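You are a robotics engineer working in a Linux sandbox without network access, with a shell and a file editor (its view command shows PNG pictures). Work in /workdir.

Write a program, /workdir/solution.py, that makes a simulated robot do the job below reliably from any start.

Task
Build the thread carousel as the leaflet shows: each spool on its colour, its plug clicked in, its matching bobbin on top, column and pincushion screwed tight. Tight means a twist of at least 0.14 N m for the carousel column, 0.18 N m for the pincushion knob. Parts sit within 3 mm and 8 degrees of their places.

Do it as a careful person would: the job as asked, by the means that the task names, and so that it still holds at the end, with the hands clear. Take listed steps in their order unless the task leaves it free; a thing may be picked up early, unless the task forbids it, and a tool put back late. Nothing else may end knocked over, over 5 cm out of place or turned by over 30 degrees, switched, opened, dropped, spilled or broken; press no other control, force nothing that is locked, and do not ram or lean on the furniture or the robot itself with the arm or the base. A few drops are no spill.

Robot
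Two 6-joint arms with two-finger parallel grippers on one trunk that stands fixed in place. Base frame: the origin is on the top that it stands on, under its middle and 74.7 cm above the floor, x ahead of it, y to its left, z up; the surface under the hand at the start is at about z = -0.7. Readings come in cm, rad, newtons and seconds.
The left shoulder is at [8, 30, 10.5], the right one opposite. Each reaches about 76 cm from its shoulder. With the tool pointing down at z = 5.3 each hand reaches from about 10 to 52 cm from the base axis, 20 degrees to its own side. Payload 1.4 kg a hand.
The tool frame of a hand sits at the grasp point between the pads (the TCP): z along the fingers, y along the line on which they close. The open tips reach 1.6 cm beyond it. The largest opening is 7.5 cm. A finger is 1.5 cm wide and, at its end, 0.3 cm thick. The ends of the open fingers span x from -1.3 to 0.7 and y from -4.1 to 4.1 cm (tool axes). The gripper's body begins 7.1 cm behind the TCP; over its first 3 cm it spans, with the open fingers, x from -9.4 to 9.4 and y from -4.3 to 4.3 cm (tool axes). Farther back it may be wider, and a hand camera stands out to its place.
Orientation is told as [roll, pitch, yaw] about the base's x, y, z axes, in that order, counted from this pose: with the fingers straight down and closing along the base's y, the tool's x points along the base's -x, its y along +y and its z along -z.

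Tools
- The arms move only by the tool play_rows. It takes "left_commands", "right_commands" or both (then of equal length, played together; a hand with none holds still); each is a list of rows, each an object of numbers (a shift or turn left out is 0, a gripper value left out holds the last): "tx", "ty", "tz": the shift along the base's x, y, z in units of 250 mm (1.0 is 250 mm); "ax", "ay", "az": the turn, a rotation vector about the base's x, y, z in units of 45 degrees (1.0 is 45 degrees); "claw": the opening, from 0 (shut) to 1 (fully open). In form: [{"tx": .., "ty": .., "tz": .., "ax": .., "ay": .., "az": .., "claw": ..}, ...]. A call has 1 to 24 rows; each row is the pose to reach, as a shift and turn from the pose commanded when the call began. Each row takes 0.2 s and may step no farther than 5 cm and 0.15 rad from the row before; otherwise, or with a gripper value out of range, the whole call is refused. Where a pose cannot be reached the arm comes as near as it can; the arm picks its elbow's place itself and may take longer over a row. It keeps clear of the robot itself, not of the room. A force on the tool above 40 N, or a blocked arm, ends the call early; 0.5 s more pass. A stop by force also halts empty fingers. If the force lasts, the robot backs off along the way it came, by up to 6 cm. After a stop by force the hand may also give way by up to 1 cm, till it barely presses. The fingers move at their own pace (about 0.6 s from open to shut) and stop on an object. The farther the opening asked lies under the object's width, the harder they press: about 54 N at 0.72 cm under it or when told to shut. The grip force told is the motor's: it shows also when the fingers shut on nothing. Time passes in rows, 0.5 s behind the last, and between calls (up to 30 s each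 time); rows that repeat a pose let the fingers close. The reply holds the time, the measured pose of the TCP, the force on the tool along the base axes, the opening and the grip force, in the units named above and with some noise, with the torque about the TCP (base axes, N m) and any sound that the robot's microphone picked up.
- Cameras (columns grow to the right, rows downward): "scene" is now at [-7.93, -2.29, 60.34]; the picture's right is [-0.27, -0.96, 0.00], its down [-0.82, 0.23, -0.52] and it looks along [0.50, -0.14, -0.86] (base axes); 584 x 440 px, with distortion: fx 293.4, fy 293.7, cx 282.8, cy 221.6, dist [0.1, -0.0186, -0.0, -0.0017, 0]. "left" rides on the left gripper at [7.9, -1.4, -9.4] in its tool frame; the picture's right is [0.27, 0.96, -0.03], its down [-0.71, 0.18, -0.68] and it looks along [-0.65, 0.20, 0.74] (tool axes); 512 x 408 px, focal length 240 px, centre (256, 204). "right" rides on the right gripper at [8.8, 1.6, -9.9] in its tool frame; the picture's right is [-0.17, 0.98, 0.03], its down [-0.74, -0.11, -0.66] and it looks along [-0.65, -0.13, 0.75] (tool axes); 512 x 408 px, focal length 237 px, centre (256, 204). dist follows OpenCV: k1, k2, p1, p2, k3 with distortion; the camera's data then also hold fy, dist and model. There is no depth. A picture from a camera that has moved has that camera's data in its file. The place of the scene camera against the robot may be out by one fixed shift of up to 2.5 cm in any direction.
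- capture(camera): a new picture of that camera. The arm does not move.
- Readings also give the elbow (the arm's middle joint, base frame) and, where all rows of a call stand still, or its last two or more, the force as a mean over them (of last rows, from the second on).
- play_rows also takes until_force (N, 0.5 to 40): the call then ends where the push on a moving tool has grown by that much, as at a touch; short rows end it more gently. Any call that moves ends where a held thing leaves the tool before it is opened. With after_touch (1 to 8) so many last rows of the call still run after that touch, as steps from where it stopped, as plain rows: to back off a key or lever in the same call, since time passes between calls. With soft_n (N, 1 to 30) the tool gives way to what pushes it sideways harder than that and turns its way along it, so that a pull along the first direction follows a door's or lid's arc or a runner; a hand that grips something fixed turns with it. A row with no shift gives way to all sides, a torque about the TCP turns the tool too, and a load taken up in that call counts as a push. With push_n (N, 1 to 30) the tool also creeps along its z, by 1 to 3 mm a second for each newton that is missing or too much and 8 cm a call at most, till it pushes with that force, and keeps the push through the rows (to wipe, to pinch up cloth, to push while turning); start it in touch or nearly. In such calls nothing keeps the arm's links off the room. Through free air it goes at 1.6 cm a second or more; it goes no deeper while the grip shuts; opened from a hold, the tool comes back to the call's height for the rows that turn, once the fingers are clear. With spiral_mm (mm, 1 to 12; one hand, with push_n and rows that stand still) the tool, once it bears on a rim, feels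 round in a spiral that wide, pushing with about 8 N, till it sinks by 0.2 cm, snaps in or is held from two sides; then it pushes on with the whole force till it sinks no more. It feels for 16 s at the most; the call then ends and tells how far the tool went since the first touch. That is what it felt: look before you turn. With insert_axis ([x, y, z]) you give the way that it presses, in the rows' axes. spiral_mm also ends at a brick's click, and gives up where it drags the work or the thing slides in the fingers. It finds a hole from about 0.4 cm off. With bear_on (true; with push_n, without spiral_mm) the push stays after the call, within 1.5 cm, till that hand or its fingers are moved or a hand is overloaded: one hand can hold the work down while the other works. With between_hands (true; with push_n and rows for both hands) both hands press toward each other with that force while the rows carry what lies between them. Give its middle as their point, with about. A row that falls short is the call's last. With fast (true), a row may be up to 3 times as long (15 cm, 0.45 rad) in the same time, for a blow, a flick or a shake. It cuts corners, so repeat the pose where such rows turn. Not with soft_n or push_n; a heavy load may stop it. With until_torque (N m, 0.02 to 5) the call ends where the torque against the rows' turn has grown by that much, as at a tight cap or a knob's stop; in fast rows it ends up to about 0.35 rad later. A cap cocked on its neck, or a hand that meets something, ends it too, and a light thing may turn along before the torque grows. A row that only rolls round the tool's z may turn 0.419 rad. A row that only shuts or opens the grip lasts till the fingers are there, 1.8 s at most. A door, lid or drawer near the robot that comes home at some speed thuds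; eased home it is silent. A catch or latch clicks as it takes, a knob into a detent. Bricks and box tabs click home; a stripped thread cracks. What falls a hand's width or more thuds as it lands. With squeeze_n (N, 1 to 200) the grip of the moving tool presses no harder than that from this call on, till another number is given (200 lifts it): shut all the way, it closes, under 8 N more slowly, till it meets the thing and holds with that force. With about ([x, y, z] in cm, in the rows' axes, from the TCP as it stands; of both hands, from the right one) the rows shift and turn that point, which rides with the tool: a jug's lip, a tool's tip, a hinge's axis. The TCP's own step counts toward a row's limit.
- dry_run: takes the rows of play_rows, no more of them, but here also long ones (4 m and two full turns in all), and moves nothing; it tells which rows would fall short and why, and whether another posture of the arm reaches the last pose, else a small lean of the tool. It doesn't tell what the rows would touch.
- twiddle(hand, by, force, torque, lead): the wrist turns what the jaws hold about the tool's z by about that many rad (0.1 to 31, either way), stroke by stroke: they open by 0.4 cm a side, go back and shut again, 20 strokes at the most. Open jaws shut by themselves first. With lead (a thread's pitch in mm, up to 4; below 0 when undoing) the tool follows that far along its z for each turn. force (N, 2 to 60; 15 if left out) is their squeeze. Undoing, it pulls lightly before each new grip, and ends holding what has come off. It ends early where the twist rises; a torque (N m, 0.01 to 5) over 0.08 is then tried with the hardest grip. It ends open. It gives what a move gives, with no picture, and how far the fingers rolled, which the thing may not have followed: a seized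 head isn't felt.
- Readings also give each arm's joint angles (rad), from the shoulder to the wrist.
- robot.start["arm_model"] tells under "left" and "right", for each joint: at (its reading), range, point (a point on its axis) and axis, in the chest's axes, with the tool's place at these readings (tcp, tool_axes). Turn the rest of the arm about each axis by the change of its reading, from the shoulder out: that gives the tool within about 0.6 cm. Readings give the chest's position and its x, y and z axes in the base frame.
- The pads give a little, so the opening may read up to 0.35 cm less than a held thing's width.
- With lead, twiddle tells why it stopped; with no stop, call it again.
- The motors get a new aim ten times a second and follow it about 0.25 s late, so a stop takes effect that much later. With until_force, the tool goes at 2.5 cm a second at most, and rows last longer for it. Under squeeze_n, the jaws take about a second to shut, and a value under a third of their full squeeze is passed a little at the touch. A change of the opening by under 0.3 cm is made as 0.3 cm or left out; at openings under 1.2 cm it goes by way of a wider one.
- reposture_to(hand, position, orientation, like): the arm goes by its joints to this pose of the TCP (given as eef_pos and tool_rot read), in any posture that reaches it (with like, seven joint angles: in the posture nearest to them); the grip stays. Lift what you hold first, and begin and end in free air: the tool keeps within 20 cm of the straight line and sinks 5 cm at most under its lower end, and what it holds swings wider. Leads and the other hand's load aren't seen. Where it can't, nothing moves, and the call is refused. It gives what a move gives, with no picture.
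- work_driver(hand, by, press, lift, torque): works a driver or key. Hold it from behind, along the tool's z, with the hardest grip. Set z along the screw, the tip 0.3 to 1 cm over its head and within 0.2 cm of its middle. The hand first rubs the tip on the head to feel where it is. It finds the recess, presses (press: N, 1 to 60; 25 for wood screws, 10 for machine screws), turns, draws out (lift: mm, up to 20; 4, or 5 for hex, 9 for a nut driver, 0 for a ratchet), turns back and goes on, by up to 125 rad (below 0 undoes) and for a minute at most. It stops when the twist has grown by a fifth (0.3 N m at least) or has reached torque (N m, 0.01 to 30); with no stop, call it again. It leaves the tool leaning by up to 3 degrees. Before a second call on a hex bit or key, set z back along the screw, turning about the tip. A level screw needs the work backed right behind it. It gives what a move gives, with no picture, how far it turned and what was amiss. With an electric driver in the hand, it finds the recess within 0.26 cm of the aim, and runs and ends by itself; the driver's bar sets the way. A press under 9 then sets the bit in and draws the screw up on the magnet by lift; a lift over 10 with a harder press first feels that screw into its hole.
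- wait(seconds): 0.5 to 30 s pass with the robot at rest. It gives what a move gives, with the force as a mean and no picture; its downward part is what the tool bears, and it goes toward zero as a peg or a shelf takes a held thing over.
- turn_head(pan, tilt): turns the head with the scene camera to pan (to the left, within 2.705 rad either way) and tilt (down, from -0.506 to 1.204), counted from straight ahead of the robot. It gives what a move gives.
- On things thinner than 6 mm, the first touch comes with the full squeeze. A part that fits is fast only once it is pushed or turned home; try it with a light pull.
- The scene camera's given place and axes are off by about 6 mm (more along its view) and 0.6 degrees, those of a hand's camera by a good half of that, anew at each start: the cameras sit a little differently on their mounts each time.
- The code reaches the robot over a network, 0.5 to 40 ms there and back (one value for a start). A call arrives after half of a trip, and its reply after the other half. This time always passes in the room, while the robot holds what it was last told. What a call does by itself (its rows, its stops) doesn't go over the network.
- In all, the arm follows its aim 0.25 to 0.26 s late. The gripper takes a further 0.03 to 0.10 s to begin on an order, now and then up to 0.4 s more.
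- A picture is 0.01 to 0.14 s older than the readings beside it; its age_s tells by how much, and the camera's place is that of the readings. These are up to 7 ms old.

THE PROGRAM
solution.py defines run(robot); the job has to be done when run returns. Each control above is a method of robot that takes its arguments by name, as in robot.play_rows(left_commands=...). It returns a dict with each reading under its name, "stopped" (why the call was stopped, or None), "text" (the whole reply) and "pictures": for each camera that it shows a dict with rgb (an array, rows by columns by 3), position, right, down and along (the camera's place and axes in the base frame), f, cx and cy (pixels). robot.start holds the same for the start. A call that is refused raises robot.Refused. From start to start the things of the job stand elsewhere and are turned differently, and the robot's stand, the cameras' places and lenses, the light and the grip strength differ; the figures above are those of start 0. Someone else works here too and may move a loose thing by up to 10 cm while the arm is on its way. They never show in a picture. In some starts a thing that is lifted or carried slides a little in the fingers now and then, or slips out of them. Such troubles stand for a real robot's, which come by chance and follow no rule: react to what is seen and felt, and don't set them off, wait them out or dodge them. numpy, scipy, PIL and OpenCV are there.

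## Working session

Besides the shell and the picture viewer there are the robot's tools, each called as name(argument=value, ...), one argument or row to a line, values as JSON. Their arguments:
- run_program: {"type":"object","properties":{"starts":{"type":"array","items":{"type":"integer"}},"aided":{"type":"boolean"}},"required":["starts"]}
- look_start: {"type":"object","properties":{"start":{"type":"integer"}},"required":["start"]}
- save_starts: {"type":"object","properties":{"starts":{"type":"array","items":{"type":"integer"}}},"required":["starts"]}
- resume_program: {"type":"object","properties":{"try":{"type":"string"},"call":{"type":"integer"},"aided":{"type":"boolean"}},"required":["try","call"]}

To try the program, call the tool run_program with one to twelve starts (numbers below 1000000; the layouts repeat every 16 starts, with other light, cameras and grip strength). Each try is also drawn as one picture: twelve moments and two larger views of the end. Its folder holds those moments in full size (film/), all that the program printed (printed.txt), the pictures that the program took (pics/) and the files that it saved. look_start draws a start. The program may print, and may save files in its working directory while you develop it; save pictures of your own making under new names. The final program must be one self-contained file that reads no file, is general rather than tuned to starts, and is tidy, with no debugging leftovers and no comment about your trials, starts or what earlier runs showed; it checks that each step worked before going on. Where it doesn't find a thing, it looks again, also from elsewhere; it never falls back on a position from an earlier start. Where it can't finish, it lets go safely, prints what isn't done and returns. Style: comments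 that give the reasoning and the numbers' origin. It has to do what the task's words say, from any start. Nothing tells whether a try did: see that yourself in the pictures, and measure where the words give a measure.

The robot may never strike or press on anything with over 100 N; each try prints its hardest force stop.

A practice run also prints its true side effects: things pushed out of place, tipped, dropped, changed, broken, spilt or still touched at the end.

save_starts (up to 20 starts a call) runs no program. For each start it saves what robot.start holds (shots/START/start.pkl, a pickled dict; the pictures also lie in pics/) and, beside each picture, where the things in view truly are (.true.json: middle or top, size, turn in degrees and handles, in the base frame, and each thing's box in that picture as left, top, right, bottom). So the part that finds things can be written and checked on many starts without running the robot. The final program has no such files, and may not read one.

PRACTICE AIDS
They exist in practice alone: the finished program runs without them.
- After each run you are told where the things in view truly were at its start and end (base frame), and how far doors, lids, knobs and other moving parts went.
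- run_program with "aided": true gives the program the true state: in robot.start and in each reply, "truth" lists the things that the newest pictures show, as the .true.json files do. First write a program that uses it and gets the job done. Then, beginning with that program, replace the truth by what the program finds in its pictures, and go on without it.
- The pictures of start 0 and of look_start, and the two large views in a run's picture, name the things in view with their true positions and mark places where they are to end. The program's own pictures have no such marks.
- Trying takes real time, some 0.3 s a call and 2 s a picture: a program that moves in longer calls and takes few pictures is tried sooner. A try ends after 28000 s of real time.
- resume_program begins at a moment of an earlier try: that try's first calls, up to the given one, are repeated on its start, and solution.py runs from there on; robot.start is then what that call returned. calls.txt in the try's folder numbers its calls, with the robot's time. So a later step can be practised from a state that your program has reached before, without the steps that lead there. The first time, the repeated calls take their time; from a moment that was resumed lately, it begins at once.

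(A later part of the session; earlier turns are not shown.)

```bash
cd /workdir && cat src/20_view* && cat src/30_kin*
```

```text
# ---------------------------------------------------------------- pictures

FAR = 999.0


def sample(image, uv, mode=cv2.INTER_LINEAR):
    """An image's values at pixel places of any shape; zero outside it."""
    if not uv.size:
        return np.zeros(uv.shape[:-1] + image.shape[2:])
    flat = uv.reshape(-1, uv.shape[-2] if uv.ndim > 1 else 1, 2).astype(np.float32)
    return cv2.remap(image, flat, None, mode).reshape(uv.shape[:-1] + image.shape[2:])


class View:
    """One picture with the camera's pose, and the fitting of known outlines to its edges."""

    def __init__(self, picture):
        self.picture, self.rgb = picture, np.asarray(picture['rgb'])
        self.f = picture['f']
        self.centre = np.array([picture['cx'], picture['cy']]) - 0.5  # counted from the first pixel's middle
        self.pose = Pose(picture['position'], Rotation.from_matrix(
            np.array([picture['right'], picture['down'], picture['along']]).T).as_matrix())
        if 'dist' in picture:
            lens = np.array([[self.f, 0, self.centre[0]], [0, picture['fy'], self.centre[1]], [0, 0, 1]])
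            plain = lens.copy()
            plain[1, 1] = self.f
            self.rgb = cv2.undistort(self.rgb, lens, np.asarray(picture['dist'], float), None, plain)
        self.image = cv2.GaussianBlur(self.rgb.astype(np.float32), (0, 0), 0.7)
        self.sight = self.frame()  # how far each pixel sees before something is in the way
        self.arm, self.posture, self.anchored = None, None, False  # anchored: its pose comes from the mat's lines
        self.open_mat, self.colour = None, None
        # Edges as doubled-angle vectors: an outline scores where edges run along it, and clutter cancels.
        # Their length saturates at about 2 % contrast a pixel, so that a part in shadow counts in full.
        gy, gx = np.gradient(self.image, axis=(0, 1))
        field = np.dstack([(gx * gx - gy * gy).mean(2), 2 * (gx * gy).mean(2)])
        faint = 0.8 + 0.016 * cv2.blur(self.image.mean(2), (5, 5))
        self.edges = field / (norm(field) + faint ** 2)[..., None]
        self.blurred = {0: self.edges}

    def frame(self):
        return np.pad(np.full(np.subtract(self.rgb.shape[:2], 6), FAR, np.float32), 3)

    def project(self, points):
        local = (np.asarray(points) - self.pose.p) @ self.pose.R
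        return self.centre + self.f * local[..., :2] / np.maximum(local[..., 2:], 0.05)

    def rays(self, uv):
        """Directions through pixels, in the camera's own axes."""
        return np.concatenate([(uv - self.centre) / self.f, np.ones(uv.shape[:-1] + (1,))], -1)

    def on_plane(self, uv, height):
        d = self.rays(uv) @ self.pose.R.T
        return self.pose.p + d * (height - self.pose.p[2]) / np.minimum(d[..., 2:], -1e-3)

    def grain(self, point):
        """The size of a pixel at a point, in cm."""
        return max((point - self.pose.p) @ self.pose.axis, 1.0) / self.f

    def shows(self, points):
        depth = (points - self.pose.p) @ self.pose.axis
        return (depth > 1) & (depth < sample(self.sight, self.project(points), cv2.INTER_NEAREST))

    def patch(self, points, grow=2):
        """The pixels that the hull of some points covers."""
        mask = np.zeros(self.sight.shape, np.uint8)
        depth = (points - self.pose.p) @ self.pose.axis - 1
        front = depth > 0
        if front.any():
            share = (depth[front, None] / (depth[front, None] - depth[~front]))[..., None]
            cuts = points[front, None] * (1 - share) + points[~front] * share  # where the hull passes the lens
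            uv = self.project(np.vstack([points[front], cuts.reshape(-1, 3)]))
            hull = cv2.convexHull(np.round(uv).astype(np.int32))
            cv2.fillConvexPoly(mask, hull, 1)
            cv2.polylines(mask, [hull], True, 1, 2 * grow + 1)
        return mask > 0

    def screen(self, points):
        """Notes that a body with these corners hides what is behind its middle."""
        mask = self.patch(points, 1)
        self.sight[mask] = np.minimum(self.sight[mask], (points.mean(0) - self.pose.p) @ self.pose.axis + 0.5)

    def past(self, solids):
        """The same picture, less what some solids hide."""
        view = copy.copy(self)
        view.sight = self.sight.copy()
        for solid in solids:
            view.screen(solid.corners())
        return view

    def past_load(self):
        arm = self.arm
        return self.past(arm.held.shape.solids(self.pose @ arm.camera.inv @ arm.grip) if arm.held else ())

    def trace(self, shape, pose):
        """A shape's outline: its points in space and in the picture, and the picture's normals to it."""
        points, tangents = shape.outline(pose.inv(self.pose.p), self.grain(pose.p))
        points, tangents = pose(points), tangents @ pose.R.T
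        uv = self.project(points)
        along = unit(self.project(points + 0.01 * tangents) - uv)
        return points, uv, along[:, ::-1] * [1, -1]

    def share(self, shape, pose):
        """How much of a shape's outline is in sight."""
        if unit(pose.p - self.pose.p) @ self.pose.axis < 0.2:
            return 0
        points = self.trace(shape, pose)[0]
        return self.shows(points).mean() if len(points) else 0

    def scores(self, shape, pose, shifts=np.zeros((1, 3)), blur=0):
        """How well the outline lies on edges at each shift of the pose: near 0 by chance, 1 at best."""
        points, _, n = self.trace(shape, pose)
        if len(points) < 8:
            return np.zeros(len(shifts))
        if len(shifts) > 1:
            every = len(points) // 120 + 1
            points, n = points[::every], n[::every]
        if blur not in self.blurred:
            self.blurred[blur] = cv2.GaussianBlur(self.edges, (0, 0), blur)
        points = points + shifts[:, None]
        found, seen = sample(self.blurred[blur], self.project(points)), self.shows(points)
        agree = found[..., 0] * (n[:, 0] ** 2 - n[:, 1] ** 2) + found[..., 1] * 2 * n[:, 0] * n[:, 1]
        return (agree * seen).sum(1) / np.maximum(seen.sum(1), shape.least_seen * len(points))

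    def search(self, shape, poses, shifts, blur=0):
        """Each pose at its best shift with its score, the best first."""
        results = []
        for pose in poses:
            scores = self.scores(shape, pose, shifts, blur)
            results.append((scores.max(), pose.shifted(shifts[scores.argmax()])))
        return sorted(results, key=lambda result: -result[0])

    def colours(self, grey):
        """Each pixel's colour against the grey ones, as a complex number: its angle is the hue, its size the saturation."""
        colour = np.log(self.image + 6) @ np.exp(2j * np.pi / 3 * np.arange(3)).astype(np.complex64)
        return colour - complex(np.median(colour.real[grey]), np.median(colour.imag[grey]))

    def nearest_edges(self, uv, normals, reach):
        """How far along each normal the most likely edge lies (pixels), and how much it counts."""
        t = np.arange(-reach - 1, reach + 1.1, 0.5)
        profile = sample(self.image, uv[:, None] + t[:, None] * normals[:, None])
        slope = np.sqrt(((profile[:, 2:] - profile[:, :-2]) ** 2).mean(2))
        before, here, after, t = slope[:, :-2], slope[:, 1:-1], slope[:, 2:], t[2:-2]
        faint = 1.2 + 0.025 * profile.mean((1, 2))[:, None]
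        worth = (here >= before) * (here > after) * here ** 2 / (here ** 2 + faint ** 2)
        pick = np.arange(len(uv)), (worth * here ** 0.3 * np.exp(-0.5 * (t / (0.7 * reach)) ** 2)).argmax(1)
        bend = np.minimum(before[pick] - 2 * here[pick] + after[pick], -1e-6)
        offset = t[pick[1]] + np.clip(0.25 * (before[pick] - after[pick]) / bend, -0.25, 0.25)
        return offset, worth[pick]


def fit(views, shape, pose, spread, prior=None, axes=np.eye(3), reaches=(3, 2, 1.5, 1.5)):
    """Moves a pose until the shape's outline lies on the edges of the views.

    spread says how far the pose may be from the prior: three shifts (cm) and three turns (rad), in the given axes.
    """
    prior = prior or pose
    stiff = np.diag(1 / np.square(np.maximum(spread, 1e-4)))
    for reach in reaches:
        H = stiff.copy()
        g = stiff @ np.r_[(prior.p - pose.p) @ axes, turn_of(prior.R @ pose.R.T) @ axes]
        for view in views:
            points, uv, normals = view.trace(shape, pose)
            if len(points) < 8:
                continue
            offset, worth = view.nearest_edges(uv, normals, reach)
            # Cauchy weights; neighbouring points share their errors, so each counts as good to a pixel only.
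            weight = view.shows(points) * worth / (1 + (offset / (0.35 * reach)) ** 2)
            local = (points - view.pose.p) @ view.pose.R
            depth = np.maximum(local[:, 2:], 0.05)
            pull = np.c_[normals, -(normals * local[:, :2] / depth).sum(1)] * view.f / depth @ view.pose.R.T
            J = np.c_[pull @ axes, np.cross(points - pose.p, pull) @ axes]
            H += J.T @ (J * weight[:, None])
            g += J.T @ (weight * offset)
        step = np.linalg.solve(H, g)
        pose = Pose(pose.p + axes @ step[:3], turn(axes @ step[3:]) @ pose.R)
    return pose


# The mat is ruled in 5 cm squares. Its lines give a hand camera's true pose to about 0.2 mm and 0.1 degrees,
# which the arm's readings cannot. So the world frame is the mat's: axes along the lines, z = 0 on its face.
CELL = 5.0


def strokes_of(rgb):
    """The faint straight dark lines of a picture, as pairs of pixel places."""
    grey = np.log(rgb.astype(np.float32).mean(2) + 5)
    fine = cv2.GaussianBlur(grey, (0, 0), 1.3)
    box = np.ones((9, 9), np.uint8)
    calm = (cv2.dilate(fine, box) - cv2.erode(fine, box) < 0.22) & (fine > np.percentile(fine, 70) - 0.75)
    gy, gx = np.gradient(fine - cv2.GaussianBlur(grey, (0, 0), 4))
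    (gxy, gxx), gyy = np.gradient(gx), np.gradient(gy, axis=0)
    across = 0.5 * np.arctan2(2 * gxy, gxx - gyy)
    bend = (gxx + gyy) / 2 + np.hypot((gxx - gyy) / 2, gxy)
    nx, ny = np.cos(across), np.sin(across)
    off = -(gx * nx + gy * ny) / np.maximum(bend, 1e-9)
    valley = calm & (np.abs(off) < 0.75) & (bend > max(3 * np.median(np.abs(gxx[calm])), 4e-4))
    pieces = []
    for angle in np.arange(8) * np.pi / 8:  # one direction at a time, so that crossing lines stay apart
        mask = valley & (np.abs(ny * np.cos(angle) - nx * np.sin(angle)) < 0.42)
        _, labels, stats, _ = cv2.connectedComponentsWithStats(mask.astype(np.uint8))
        ys, xs = np.nonzero(mask)
        label = labels[ys, xs]
        pieces += [(ys[label == k], xs[label == k]) for k in 1 + np.nonzero(stats[1:, cv2.CC_STAT_AREA] >= 14)[0]]
    used, strokes = np.zeros(grey.shape, bool), []
    for y, x in sorted(pieces, key=lambda piece: -len(piece[0])):
        if used[y, x].mean() > 0.2:
            continue
        uv = np.c_[x + off[y, x] * nx[y, x], y + off[y, x] * ny[y, x]]
        variance, directions = np.linalg.eigh(np.cov(uv.T))
        if variance[0] < 0.35 and variance[1] > 12:
            used[y, x] = True
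            strokes.append(uv.mean(0) + np.outer([-1, 1], directions[:, 1]) * np.sqrt(variance[1]))
    return np.array(strokes).reshape(-1, 2, 2)


def pose_on_grid(view, strokes, shift, tilt):
    """The camera's pose from strokes of the mat's lines; None if they don't tell.

    view.pose is taken to be right to about the given shift (cm) and tilt (rad); of all squares the nearest is taken.
    """
    if len(strokes) < 8:
        return None
    rays, length = view.rays(strokes), norm(strokes[:, 0] - strokes[:, 1])
    # First the turn alone: the plane through the camera and a line holds the mat's x or y direction.
    planes, R = unit(np.cross(rays[:, 0], rays[:, 1])), view.pose.R
    for slack in np.geomspace(2.5 * tilt, 0.005, 8):
        normal = planes @ R.T
        along = (np.abs(normal[:, 1]) < np.abs(normal[:, 0])).astype(int)
        miss, J = normal[np.arange(len(along)), along], np.cross(normal, np.eye(3)[along])
        sigma = np.hypot(slack, 0.3 / length)
        weight = length / 10 / (sigma + miss ** 2 / sigma) ** 2
        R = turn(np.linalg.solve(J.T @ (J * weight[:, None]) + np.eye(3) / tilt ** 2,
                                 turn_of(view.pose.R @ R.T) / tilt ** 2 - J.T @ (miss * weight))) @ R
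    middle = rays.mean(1) @ R.T
    keep = (np.abs(miss) < 2.5 * sigma) & (middle[:, 2] < -0.2)
    rays, length, middle, across = rays[keep], length[keep], middle[keep], 1 - along[keep]
    if min(np.sum(across == 0), np.sum(across == 1)) < 2:
        return None
    # Then the height at which the lines are 5 cm apart, and their phase.
    slant = -middle[np.arange(len(across)), across] / middle[:, 2]
    heights = view.pose.p[2] + np.arange(-2.5 * shift, 2.5 * shift, 0.03)
    waves = np.exp(2j * np.pi / CELL * np.outer(heights, slant)) * length
    phases = np.array([waves[:, across == k].sum(1) for k in (0, 1)])
    best = np.abs(phases).sum(0).argmax()
    near = view.pose.p[:2]
    p = np.r_[near + wrap(-np.angle(phases[:, best]) - 2 * np.pi * near / CELL) * CELL / 2 / np.pi, heights[best]]
    line = np.round((p[across] + slant * p[2]) / CELL) * CELL

    def misses(x):  # in units of a quarter pixel, which is what a stroke of 20 pixels is good for
        eye = p + x[:3]
        plane = (np.eye(3)[across] * eye[2] + np.outer(line - eye[across], EZ)) @ turn(x[3:]) @ R
        scale = 4 * view.f / norm(plane[:, :2]) * np.sqrt(length / 20)
        return np.einsum('ijk,ik->ij', rays, plane) * scale[:, None]

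    def costs(x):
        miss = misses(x).ravel()
        return np.r_[1.2 * np.sign(miss) * np.sqrt(np.log1p((miss / 1.2) ** 2)),
                     (p + x[:3] - view.pose.p) / shift, turn_of(turn(x[3:]) @ R @ view.pose.R.T) / tilt]

    x = least_squares(costs, np.zeros(6), max_nfev=15).x
    good = np.abs(misses(x)).max(1) < 2.8
    if good.sum() < max(7, 0.45 * len(good)) or norm(costs(x)[-6:]) > 5:
        return None
    return Pose(p + x[:3], turn(x[3:]) @ R)


def ruling_of(view):
    """The direction of the mat's lines in view.pose's frame, as a complex number at four times the angle."""
    strokes = strokes_of(view.rgb)
    ends = view.on_plane(strokes, 0)
    near = norm(ends[:, 0] - view.pose.p) < 2.2 * view.pose.p[2]
    along = unit(ends[near, 1] - ends[near, 0]) @ [1, 1j, 0]
    return np.sum(along ** 4 * norm(strokes[near, 1] - strokes[near, 0]))

# ---------------------------------------------------------------- the robot's geometry

class Chain:
    """An arm's kinematics in the base frame, for many postures at once.

    A posture is (bearing, shoulder, elbow, wrist, side tilt, roll): the joint readings, but counted from the
    geometric zero and in one sense for both arms. Shoulder, elbow and wrist add up to the hand's pitch.
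    """

    def __init__(self, model, chest):
        real = [0, 1, 3, 4, 5, 6]  # the model's third joint is a dummy
        points, axes = np.array(model['point'])[real] + chest, np.array(model['axis'])[real]
        tool = Pose(np.array(model['tcp']) + chest, Rotation.from_matrix(np.array(model['tool_axes']).T).as_matrix())
        hub = points[5] + tool.axis * ((points[4] - points[5]) @ tool.axis)  # where the last two axes meet
        self.foot = points[0] * [1, 1, 0]
        self.hand = (tool.p - hub) @ tool.R
        out = unit((hub - self.foot) * [1, 1, 0])
        flat = [complex((p - self.foot) @ out, p[2]) for p in (*points[1:4], hub)]
        self.shoulder, self.lengths = flat[0], np.abs(np.diff(flat))
        across = np.cross(EZ, out)
        sense = np.sign((axes * [EZ, across, across, across, out, tool.axis]).sum(1))
        ends = (np.array(model['range'])[real] - np.array(model['at'])[real, None]) * sense[:, None]
        self.low, self.high = self.posture(tool.p, tool.R) + np.sort(ends).T
        self.low[2] = 0.3  # an elbow straighter than this hardly steers the reach
        self.low[4], self.high[4] = -1.3, 1.3  # beyond this, wrist and roll are nearly the same axis

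    def posture(self, p, R):
        upper, fore, wrist = self.lengths
        hub, z = p - R @ self.hand - self.foot, R[..., 2]
        bearing = np.arctan2(hub[..., 1], hub[..., 0])
        out = heading(bearing)
        pitch = np.arctan2(-(z * out).sum(-1), -z[..., 2])
        side = np.arcsin(np.clip((z * heading(bearing + np.pi / 2)).sum(-1), -1, 1))
        hinge = out * np.cos(pitch)[..., None] - EZ * np.sin(pitch)[..., None]
        roll = np.arctan2((R[..., 1] * hinge).sum(-1), -(R[..., 0] * hinge).sum(-1))
        span = norm(hub[..., :2]) + 1j * hub[..., 2] + 1j * wrist * np.exp(-1j * pitch) - self.shoulder
        elbow = np.arccos(np.clip((np.abs(span) ** 2 - upper ** 2 - fore ** 2) / (2 * upper * fore), -1, 1))
        shoulder = -np.angle(span) - np.angle(upper + fore * np.exp(1j * elbow))
        return np.stack([bearing, shoulder, elbow, pitch - shoulder - elbow, side, roll], -1)

    def margin(self, posture):
        """How far the nearest joint is from its end (rad); below zero the posture can't be taken."""
        return np.minimum(posture - self.low, self.high - posture).min(-1)

    def joints(self, posture):
        """The places of shoulder, elbow, wrist and hub."""
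        links = self.lengths * np.exp(-1j * np.cumsum(posture[..., 1:4], -1)) * [1, 1, -1j]
        flat = self.shoulder + np.cumsum(np.concatenate([0 * links[..., :1], links], -1), -1)
        return self.foot + flat.real[..., None] * heading(posture[..., :1]) + flat.imag[..., None] * EZ

    def hinge(self, posture):
        """The axis of the side tilt."""
        pitch = posture[..., 1:4].sum(-1)[..., None]
        return heading(posture[..., 0]) * np.cos(pitch) - EZ * np.sin(pitch)

    def tool(self, posture):
        angles = np.stack([posture[..., 0], posture[..., 1:4].sum(-1), posture[..., 4]], -1)
        R = Rotation.from_euler('ZYX', angles).as_matrix() @ DOWN @ Rotation.from_rotvec(posture[..., 5:] * EZ).as_matrix()
        return self.joints(posture)[..., 3, :] + R @ self.hand, R

    def jacobian(self, posture, point):
        """For each joint, the shift of a point on the hand and the hand's turn, per rad."""
        across = heading(posture[0] + np.pi / 2)
        axes = np.array([EZ, across, across, across, self.hinge(posture), self.tool(posture)[1][:, 2]])
        pivots = np.vstack([self.foot, self.joints(posture)[[0, 1, 2, 3, 3]]])
        return np.c_[np.cross(axes, point - pivots), axes]


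WIDEST, TIP = 7.5, 1.6  # the largest opening; how far the tips reach beyond the TCP
# A finger in tool axes, y counted outward from its pad: the outline that its own camera sees, and three cross-sections.
FINGER_OUTLINE = np.array([(-4.67, 0.19, -3), (-0.75, 0, 1.57), (0.5, 0, 1.6), (0.57, 0.26, 1.62), (0.57, 0.91, -1.85),
                           (0.68, 2.5, -4.1)])
FINGER = np.array([[(-0.75, 0, TIP), (0.52, 0, TIP), (0.57, 0.28, TIP), (-0.75, 0.28, TIP)],
                   [(-3.7, 0.14, -1.85), (0.52, 0, -1.85), (0.57, 0.91, -1.85), (-3.7, 0.9, -1.85)],
                   [(-8.6, 0.35, -7.1), (1.0, 0, -7.1), (1.0, 4.3, -6.5), (-8.6, 3.4, -7.1)]])
RAIL = np.array(list(itertools.product((-9.4, 1.4), (-5.0, 5.0), (-7.0, -10.1))))  # the gripper's body


def pair(points, gap):
    """Points of one finger, on both fingers at an opening."""
    return [(points + EY * gap / 2) * [1, side, 1] for side in (1, -1)]


class HandShape:
    """The gripper at one opening: convex pieces, and balls (x, y, z, radius) over its surface and its camera."""

    def __init__(self, gap, camera):
        fingers = pair(FINGER, gap)
        pieces = [finger[k:k + 2].reshape(-1, 3) for finger in fingers for k in (0, 1)] + [RAIL]
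        self.faces = [np.unique(ConvexHull(piece).equations.round(5), axis=0) for piece in pieces]
        lines = [(RAIL[[0, 2, 6, 4, 0]], 1.4), (RAIL[[1, 3, 7, 5, 1]], 2.5)]
        lines += [([(-8, y, -7), (0, y, -7)], 1.6) for y in (-3.3, -1.6, 0, 1.6, 3.3)]
        for finger in fingers:
            lines += [(finger[:, k], 1.1) for k in range(4)]
            lines += [(share * finger[:, 2] + (1 - share) * finger[:, 3], 1.6) for share in (0.33, 0.67)]
        points = np.vstack([RAIL] + [f.reshape(-1, 3) for f in fingers] + [chain(*line)[0] for line in lines])
        lens = camera.p - 1.2 * camera.axis
        balls = [(*lens, 2.4), (-8.3, 0, -11, 2.5)] + [(-4.4, 0, z, 3.3) for z in (-11, -14, -17)]
        balls += [(-8.3, side * (gap / 2 + 1.5), -6.2, 1.4) for side in (1, -1)]  # the fingers' heels, which touch down first
        balls += [(*p, 1.1) for p in chain([lens, (-2, 0, -12.5)], 1.5)[0]]
        self.balls = np.vstack([np.c_[points, np.zeros(len(points))], balls])
        self.camera, self.depths = camera, None

    def distance(self, points):
        pieces = [(points @ faces[:, :3].T + faces[:, 3]).max(-1) for faces in self.faces]
        return np.min(pieces + [norm(points - ball[:3]) - ball[3] for ball in self.balls if ball[3] > 0], 0)

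    def sight(self, view):
        """For each pixel of the hand's own camera, the depth at which it meets the gripper."""
        if self.depths is None:
            height, width = view.sight.shape
            rays = (view.rays(np.mgrid[0.5:width:2, 0.5:height:2].T) @ self.camera.R.T).astype(np.float32)
            depths = np.full(rays.shape[:2], FAR, np.float32)
            for faces in self.faces:
                rate = rays @ faces[:, :3].T.astype(np.float32) + 1e-9
                meets = -(faces[:, :3] @ self.camera.p + faces[:, 3]).astype(np.float32) / rate
                enters, leaves = np.where(rate < 0, meets, 0).max(2), np.where(rate > 0, meets, FAR).min(2)
                depths = np.minimum(depths, np.where(enters < leaves, enters + 0.15, FAR))
            self.depths = cv2.erode(depths, np.ones((3, 3), np.uint8))
        return cv2.resize(self.depths, view.sight.shape[::-1], interpolation=cv2.INTER_NEAREST)
```

```bash
cd /workdir && cat src/10_shapes* && cat dev/bias.py dev/dry.py tmp/body2.py tmp/body3.py
```

```text
class Solid:
    """A box, or with two half sizes a cylinder along z, for clearance checks."""

    def __init__(self, pose, *half):
        self.pose, self.half = pose, np.array(half, float)

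    @classmethod
    def rod(cls, a, b, radius):
        return cls(Pose((a + b) / 2, swing(EZ, unit(b - a))), radius, norm(b - a) / 2 + 0.8 * radius)

    def distance(self, points):
        local = (points - self.pose.p) @ self.pose.R
        if len(self.half) == 2:
            local = np.stack([np.hypot(local[..., 0], local[..., 1]), local[..., 2]], -1)
        over = np.abs(local) - self.half
        return norm(np.maximum(over, 0)) + np.minimum(over.max(-1), 0)

    def corners(self):
        if len(self.half) == 2:
            return self.pose(np.vstack([ring(end * self.half[1] * EZ, self.half[0], 0.4)[0] for end in (1, -1)]))
        return self.pose(np.array(list(itertools.product((1, -1), repeat=3))) * self.half)


# ---------------------------------------------------------------- the things' shapes
# All sizes are in cm, measured in hand-camera pictures against the mat's grid.

class Wire:
    """A shape whose outline is a fixed set of lines."""

    def __init__(self, outlines, least_seen=0.5):
        self.lines = joined(outlines)
        self.least_seen = least_seen  # scores are taken over at least this share of the outline

    def outline(self, eye, grain):
        return self.lines


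class Lathe:
    """A turned part: (radius, height) corners from its foot up, and the circles that show as edges.

    Its frame has z along the axis, upward as it is fitted, and its origin half way up.
    """
    least_seen = 0.6

    def __init__(self, profile, circles, hollow=None):
        self.height = profile[-1][1]
        self.profile = np.array(profile, float) - [0, self.height / 2]
        self.circles = np.array(circles, float) - [0, self.height / 2]
        self.hollow = hollow  # a circle that is seen through the open top
        self.radius = self.profile[:, 0].max()
        self.levels = self.profile[:, 1] + 1e-6 * np.arange(len(profile))

    def at(self, height):
        """The point of the axis at a height over the foot."""
        return (height - self.height / 2) * EZ

    def radius_at(self, z):
        return np.interp(z, self.levels, self.profile[:, 0], left=0, right=0)

    def solids(self, pose):
        """One cylinder for each stretch between the profile's shoulders."""
        change = np.diff(self.profile, axis=0)
        cuts = 1 + np.nonzero((change[:, 1] == 0) & (np.abs(change[:, 0]) > 0.3))[0]
        return [Solid(pose @ Pose(EZ * (part[0, 1] + part[-1, 1]) / 2), part[:, 0].max(), np.ptp(part[:, 1]) / 2)
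                for part in np.split(self.profile, cuts)]

    def outline(self, eye, grain):
        step = max(2 * grain, (self.height + 2 * self.radius) / 70)
        lines = [ring(z * EZ, r, step) for r, z in self.circles]
        bearing, away = np.arctan2(eye[1], eye[0]), max(norm(eye[:2]), 1e-6)
        for side in (1, -1):  # the contour runs up each cone where its face is edge-on to the eye, and round to the next
            before = np.nan
            for (r0, z0), (r1, z1) in zip(self.profile, self.profile[1:]):
                cosine = (r0 + (r1 - r0) * (eye[2] - z0) / (z1 - z0)) / away if z1 > z0 and r0 > 0 else np.nan
                angle = np.arccos(np.clip(cosine, -1, 1))
                if abs(cosine) < 1:
                    out = heading(bearing + side * angle)
                    lines.append(chain([r0 * out + z0 * EZ, r1 * out + z1 * EZ], step))
                if (angle - before) * r0 > 2 * step:
                    arc = bearing + side * np.arange(before, angle, step / r0)[1:]
                    lines.append((r0 * heading(arc) + z0 * EZ, heading(arc + np.pi / 2)))
                before = angle
        points, tangents = joined(lines)
        way = points[:, None] + unit(eye - points)[:, None] * np.geomspace(0.06, self.height + self.radius, 22)[:, None]
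        seen = (norm(way[..., :2]) > self.radius_at(way[..., 2]) - 0.02).all(1)
        lines = [(points[seen], tangents[seen])]
        if self.hollow and eye[2] > 0.6 * away:
            lines.append(ring(self.at(self.hollow[1]), self.hollow[0], step / 2))
        return joined(lines)


class Bar:
    """A rectangular block with its length along z."""
    least_seen = 0.5

    def __init__(self, *size):
        self.half = np.array(size) / 2
        self.height, self.radius = size[2], max(size[:2]) / 2

    def radius_at(self, z):
        return self.half[:2].min() + 0 * z

    def solids(self, pose):
        return [Solid(pose, *self.half)]

    def outline(self, eye, grain):
        lines = []
        for along, a, b in ((0, 1, 2), (1, 2, 0), (2, 0, 1)):
            for sa, sb in itertools.product((1, -1), repeat=2):
                if sa * eye[a] > self.half[a] or sb * eye[b] > self.half[b]:
                    middle = sa * np.eye(3)[a] + sb * np.eye(3)[b]
                    lines.append(chain([(middle + end * np.eye(3)[along]) * self.half for end in (1, -1)], 0.4))
        return joined(lines)


SPOOL = Lathe([(1.65, 0), (1.65, 0.33), (1.53, 0.33), (1.53, 4.17), (1.65, 4.17), (1.65, 4.5)],
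              [(1.65, 0), (1.53, 0.33), (1.65, 4.17), (1.65, 4.5), (1.43, 4.5), (0.62, 4.5), (0.43, 4.5)])
BOBBIN = Lathe([(0, 0), (0, 0.09), (0.95, 0.09), (0.95, 1.08), (0, 1.08), (0, 1.17)],  # its flanges are clear
               [(0.95, 0.09), (0.95, 1.08), (0.4, 1.08)])
PLUG = Lathe([(0.21, 0), (0.35, 0.28), (0.29, 1.44), (0.9, 1.44), (0.9, 2.27), (0.81, 2.4), (0.27, 2.4), (0.27, 3.44),
              (0.16, 3.7)], [(0.21, 0), (0.9, 1.44), (0.9, 2.27), (0.16, 3.7)])
THIMBLE = Lathe([(0.99, 0), (0.72, 2.0)], [(0.99, 0), (0.72, 2.0)])
DISH = Lathe([(2.89, 0), (2.89, 1.4)], [(0.45, 0), (2.89, 0), (2.89, 1.4), (2.62, 1.4)], hollow=(0.45, 0.4))
COLUMN = Lathe([(1.6, 0), (1.6, 0.47), (0.91, 2.4), (1.25, 4.2), (1.25, 7.58), (1.49, 8.36), (1.49, 8.8), (0.36, 8.8),
                (0.36, 10.25)], [(1.6, 0), (1.49, 8.8), (0.36, 10.25)])
KNOB = Lathe([(1.19, 0), (1.19, 1.71), (2.09, 1.71), (2.09, 2.81), (2.13, 3.1), (2.06, 3.61), (1.85, 4.09), (1.5, 4.48),
              (1.05, 4.77), (0.3, 4.95)], [(1.19, 0), (2.09, 1.71), (2.09, 2.81)])
BLOCK = Bar(2.0, 4.5, 18.0)

# The base, with its origin on the mat: five posts on painted discs, the thimble's peg on its x axis.
BASE_RADIUS, DECK, PIN_TOP, PEG_TOP, STUD_TOP = 8.4, 2.0, 4.4, 3.6, 3.15
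POSTS = 5.6 * heading(np.arange(5) * 72 * DEG) + DECK * EZ


class Deck(Wire):
    height, radius = PIN_TOP, BASE_RADIUS

    def solids(self, pose):
        posts = [(POSTS[0], 0.57, PEG_TOP), (DECK * EZ, 0.4, STUD_TOP)] + [(post, 0.34, PIN_TOP) for post in POSTS[1:]]
        return [Solid(pose @ Pose(DECK / 2 * EZ), BASE_RADIUS, DECK / 2)] + [
            Solid(pose @ Pose(post + (top - DECK) / 2 * EZ), radius, (top - DECK) / 2) for post, radius, top in posts]


BASE = Deck([ring(POSTS[0], 1.39, 0.2), ring(1.7 * EZ, BASE_RADIUS, 0.6)] + [ring(p, 2.18, 0.2) for p in POSTS[1:]], 0.25)


class Assembly:
    """Upright round shapes, each with its pose, that hide parts of one another."""
    least_seen = 0.15

    def __init__(self, parts, drawn=None):
        self.parts, self.drawn = parts, drawn or parts

    def outline(self, eye, grain):
        lines = []
        for shape, pose in self.drawn:
            points, tangents = shape.outline(pose.inv(eye), grain)
            points, seen = pose(points), np.ones(len(points), bool)
            way = eye - points + 1e-9
            for solid in (s for other, place in self.parts if place is not pose for s in other.solids(place)):
                # Of the stretch of the sight line at the cylinder's height, the point nearest its axis.
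                start = solid.pose.p - points
                ends = np.sort(np.clip([(start[:, 2] + k * (solid.half[1] - 0.1)) / way[:, 2] for k in (1, -1)], 0.01, 1), 0)
                share = np.clip((start * way)[:, :2].sum(1) / norm(way[:, :2]) ** 2, *ends)
                seen &= (ends[0] == ends[1]) | (norm((share[:, None] * way - start)[:, :2]) > solid.half[0])
            lines.append((points[seen], tangents[seen] @ pose.R.T))
        return joined(lines)
import glob,re,sys,collections,numpy as np,pickle
np.set_printoptions(precision=2,suppress=True,linewidth=200)
G=collections.defaultdict(list)
for d in sorted(glob.glob(f'/workdir/runs/{sys.argv[1]}_*')):
    first=False; foot=None
    for l in open(d+'/notes.txt'):
        m=re.match(r'\[(\d+) (\d+)s\] (.*)',l.strip())
        if not m: continue
        b=m.group(3); w=b.split(); f=[float(x) for x in re.findall(r'-?\d+\.?\d*(?:e-?\d+)?',b)]
        if w[0]=='CHECKPOINT':
            kind=w[-1]; first=True
            if foot is None: D=pickle.load(open(f'{d}/ck{int(w[1]):04d}.pkl','rb')); foot=[a['mount'][0]+a['mount'][1]@a['chain']['foot'] for a in D['arms']]; base=D['things'][0]['pose'][1][0]
        if w[0]=='plan' and ('left' in w or 'right' in w): side='right' in w; lean=f[3]
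        if w[0]=='align': al=f
        if w[0]=='lower' and first:
            first=False; o=(base-foot[side])[:2]; reach=np.linalg.norm(o); o/=reach; R=np.array([[o[0],o[1],0],[-o[1],o[0],0],[0,0,1]])
            G[kind,f[3]<f[4]].append(np.r_[R@al[1:4],R@f[1:4],R@al[7:10] if len(al)>9 else [np.nan]*3,reach,lean])
for k in sorted(G):
    A=np.array(G[k]); m,s=np.nanmean(A,0),np.nanstd(A,0); print(k,len(A),'align',m[:2],'lower',m[3:6],s[3:5],'err',m[6:9],s[6:9],'reach %.0f lean %.0f'%tuple(m[9:]))
"""the whole job on each surveyed layout with a kinematic stand-in and perfect eyes"""
exec(open('/workdir/dev/lib.py').read())
import types
RUNS=sorted(glob.glob('/workdir/runs/0[02][93]_start1??'),key=lambda r:int(r[-3:])%16)
def world(run):
    f=f'/workdir/tmp/found{run[-3:]}.pkl'
    rig,views,T=surveyed(run); B=rig.bench
    if not os.path.exists(f):
        B.find_all(views,B.things); pickle.dump(([(t.pose.p,t.pose.R) for t in B.things],B.disc_paints(views)),open(f,'wb'))
    P,paints=pickle.load(open(f,'rb'))
    for t,p in zip(B.things,P): t.pose=Pose(*p)
    fk=Fake(0); fk.state={**rig.robot.start,'stopped':None}; rig.robot=fk; rig.state.update(fk.state)
    return rig,paints
LOG=[]
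def note(*a):
    if a[0]=='plan': LOG.append(f'{a[1].kind[:2]}{a[2]:.1f}'+(f'{a[3][0]}{a[6]:.0f}'+('s%.0f'%(np.arcsin(np.clip(a[7],-1,1))/DEG))*bool(abs(a[7])>.2)+'>'*(a[8] is not None)+f'({a[4]:.1f},{a[5]:.1f})'*bool(max(a[4:6])>2) if len(a)>4 else f'@{a[1].pose.p[:2].round()}'))
    if a[0]=='stroke': LOG.append(f'S{a[1][0]}{np.arcsin(a[2][0])/DEG:.0f}/{a[3]:.0f}')
    if a[0]=='press' and a[1]>1.3: LOG.append(f'P{a[1]:.1f}')
    if a[0]=='SETBACK': LOG.append(f'!!{a[1]}!!')
def err(a): pass
def checkpoint(*a): pass
Arm.look=lambda s:types.SimpleNamespace(arm=s,pose=s.pose@s.camera)
Bench.review=lambda *a:[]
Bench.follow=Bench.follow_carousel=see_grip=lambda *a,**k:None
Bench.sighted=lambda s,t,*a:(1,t.pose)
Arm.twist=lambda s:1
def _fingers(s,gap,squeeze=None): s.rig.robot.state[s.side+'_finger_gap']=s.rig.state[s.side+'_finger_gap']=gap or max(s.gap-1.3,.4)
Arm.fingers=_fingers
_play=Arm.play
def _p(s,postures,gap=None,**o):
    if gap: _fingers(s,gap)
    m=s.chain.margin(np.array(postures)).min()
    if m<-.01: LOG.append(f'[limit {m:.2f} {sys._getframe(2).f_code.co_name}]')
    _play(s,postures,gap,**o)
Arm.play=_p
def _push(s,q,f):
    if f==8: s.play([q])
    if f>15:
        s.rig.sounds.append('snap'); t=[t for t in s.rig.bench.fitted if t.kind=='plug' and t.seat.p[2]>7.2][0]; s.rig.bench.seat(t,t.seat.shifted(-.45*EZ))
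Arm.push=_push
def job(rig,paints):
    global print; print=lambda *a:None; LOG.clear()
    try:
        for a in rig.arms: a.travel(a.rest,WIDEST)
        build(rig,leaflet_steps(paints))
        for a in rig.arms: a.park()
    except Setback as e: LOG.append(f'FAILED {e}')
    del print
if __name__=='__main__':
  for run in RUNS:
    if len(sys.argv)>1 and str(int(run[-3:])%16) not in sys.argv[1:]: continue
    rig,paints=world(run); t0=time.process_time(); job(rig,paints)
    print(f'L{int(run[-3:])%16}',''.join(p[0] for p in paints),f"{rig.state['clock']:.0f}s cpu{time.process_time()-t0:.0f}",*LOG,flush=True)
exec(open('dev/lib.py').read())
import re
def note(*a): pass
def rowposes(aim,rows): return [Pose(aim.p+25*np.array([w['tx'],w['ty'],w['tz']]),turn(np.array([w['ax'],w['ay'],w['az']])*45*DEG)@aim.R) for w in rows]
def case(d,n):
    d='runs/'+d; st,calls=load(d); vn=max(int(f[-8:-4]) for f in glob.glob(d+'/v0*.jpg')+glob.glob(d+'/v1*.jpg') if int(f[-8:-4])<n)
    v=seen(d,[vn])[vn]; rig=v.rig; name,k,r=calls[n-1]; side='left' if 'left_commands' in k else 'right'; arm=rig.arms[side=='right']; aim=arm.aim
    for nm,kk,rr in calls[vn:n-1]:
        if nm=='play_rows' and side+'_commands' in kk: aim=rowposes(aim,kk[side+'_commands'])[-1]
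    txt=[str(r[x]) for x in r if 'short' in x or 'out of reach' in x][0]; row=int(re.search(r'row (\d+)',txt).group(1))
    P=rowposes(aim,k[side+'_commands']); Q=np.array([arm.chain.posture(p.p,p.R) for p in P])
    true=[arm.clearance(Q[row-1:row],S)[0] for S in ([],rig.fixtures())]
    for a in rig.arms: a.offsets=a.offsets*0; a.residue=Pose(); a.mount=Pose()
    rig.stand=Pose()
    print(d[5:],n,name,side,f'row {row}/{len(Q)} gap {arm.gap}','q',Q[row-1],'tcp',P[row-1].p,'true',np.array(true))
    print('    own',arm.clearance(Q[:row],[])[-4:],'fix',np.array([arm.clearance(Q[row-1:row],[s])[0] for s in rig.fixtures()]),'other',arm.clearance(Q[row-1:row],arm.other.limbs()).round(1),'joints',arm.chain.joints(Q[row-1])[1:].round(1).tolist())
    return rig,arm,Q,row
if __name__=='__main__':
  for d,ns in (('035_start89',[59]),('035_start91',[585]),('035_start95',[192,196,200,222]),('035_start83',[425,438,451]),('035_start99',[471,502,532,551,569])):
    for n in ns: case(d,n)
exec(open('dev/lib.py').read())
import re
out,D=pickle.load(open('runs/036_start95/out.pkl','rb'))
rig=Rig(Replay('runs/036_start95',1)); rig.stand=Pose(); rig.state.update(D['state'])
for a in rig.arms: a.mount=Pose()
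G=collections.defaultdict(list); B=[]
for side,what,Q,t,c in out:
    m=re.search(r'short: row ([\d, ]+) \(',t); arm=rig.arms[side=='right']
    if not m: G[side,what,'free'].append(c.min()); continue
    r=int(m.group(1).split(',')[0])
    if r<3 or 'body' not in t: G[side,what,'early'].append(c[r-1]); continue
    G[side,what,'edge'].append((c[r-1]+c[r-2])/2); B.append((arm,what,(Q[r-1]+Q[r-2])/2))
for k,v in G.items(): print(k,len(v),np.percentile(v,[0,10,50,90,100]))
for what in('mast','other'):
  cnt=collections.defaultdict(list)
  for arm,w,q in B:
    if w!=what: continue
    S=rig.fixtures()[:2] if w=='mast' else arm.other.limbs()+rig.fixtures()[2 + 2 * (arm.side == 'left'):][:2]
    c=[arm.clearance(q[None],[s])[0] for s in S]; k=int(np.argmin(c)); b=arm.shape().balls; d=S[k].distance(Pose(*arm.places(q))(b[:,:3]))-b[:,3]
    cnt[k,tuple(b[d.argmin()].round().tolist()) if d.min()<c[k]+.01 else 'arm'].append(round(float(c[k]),1))
  for k,v in sorted(cnt.items(),key=lambda x:-len(x[1]))[:12]: print(what,k,len(v),np.percentile(v,[0,50,90,100]))
```

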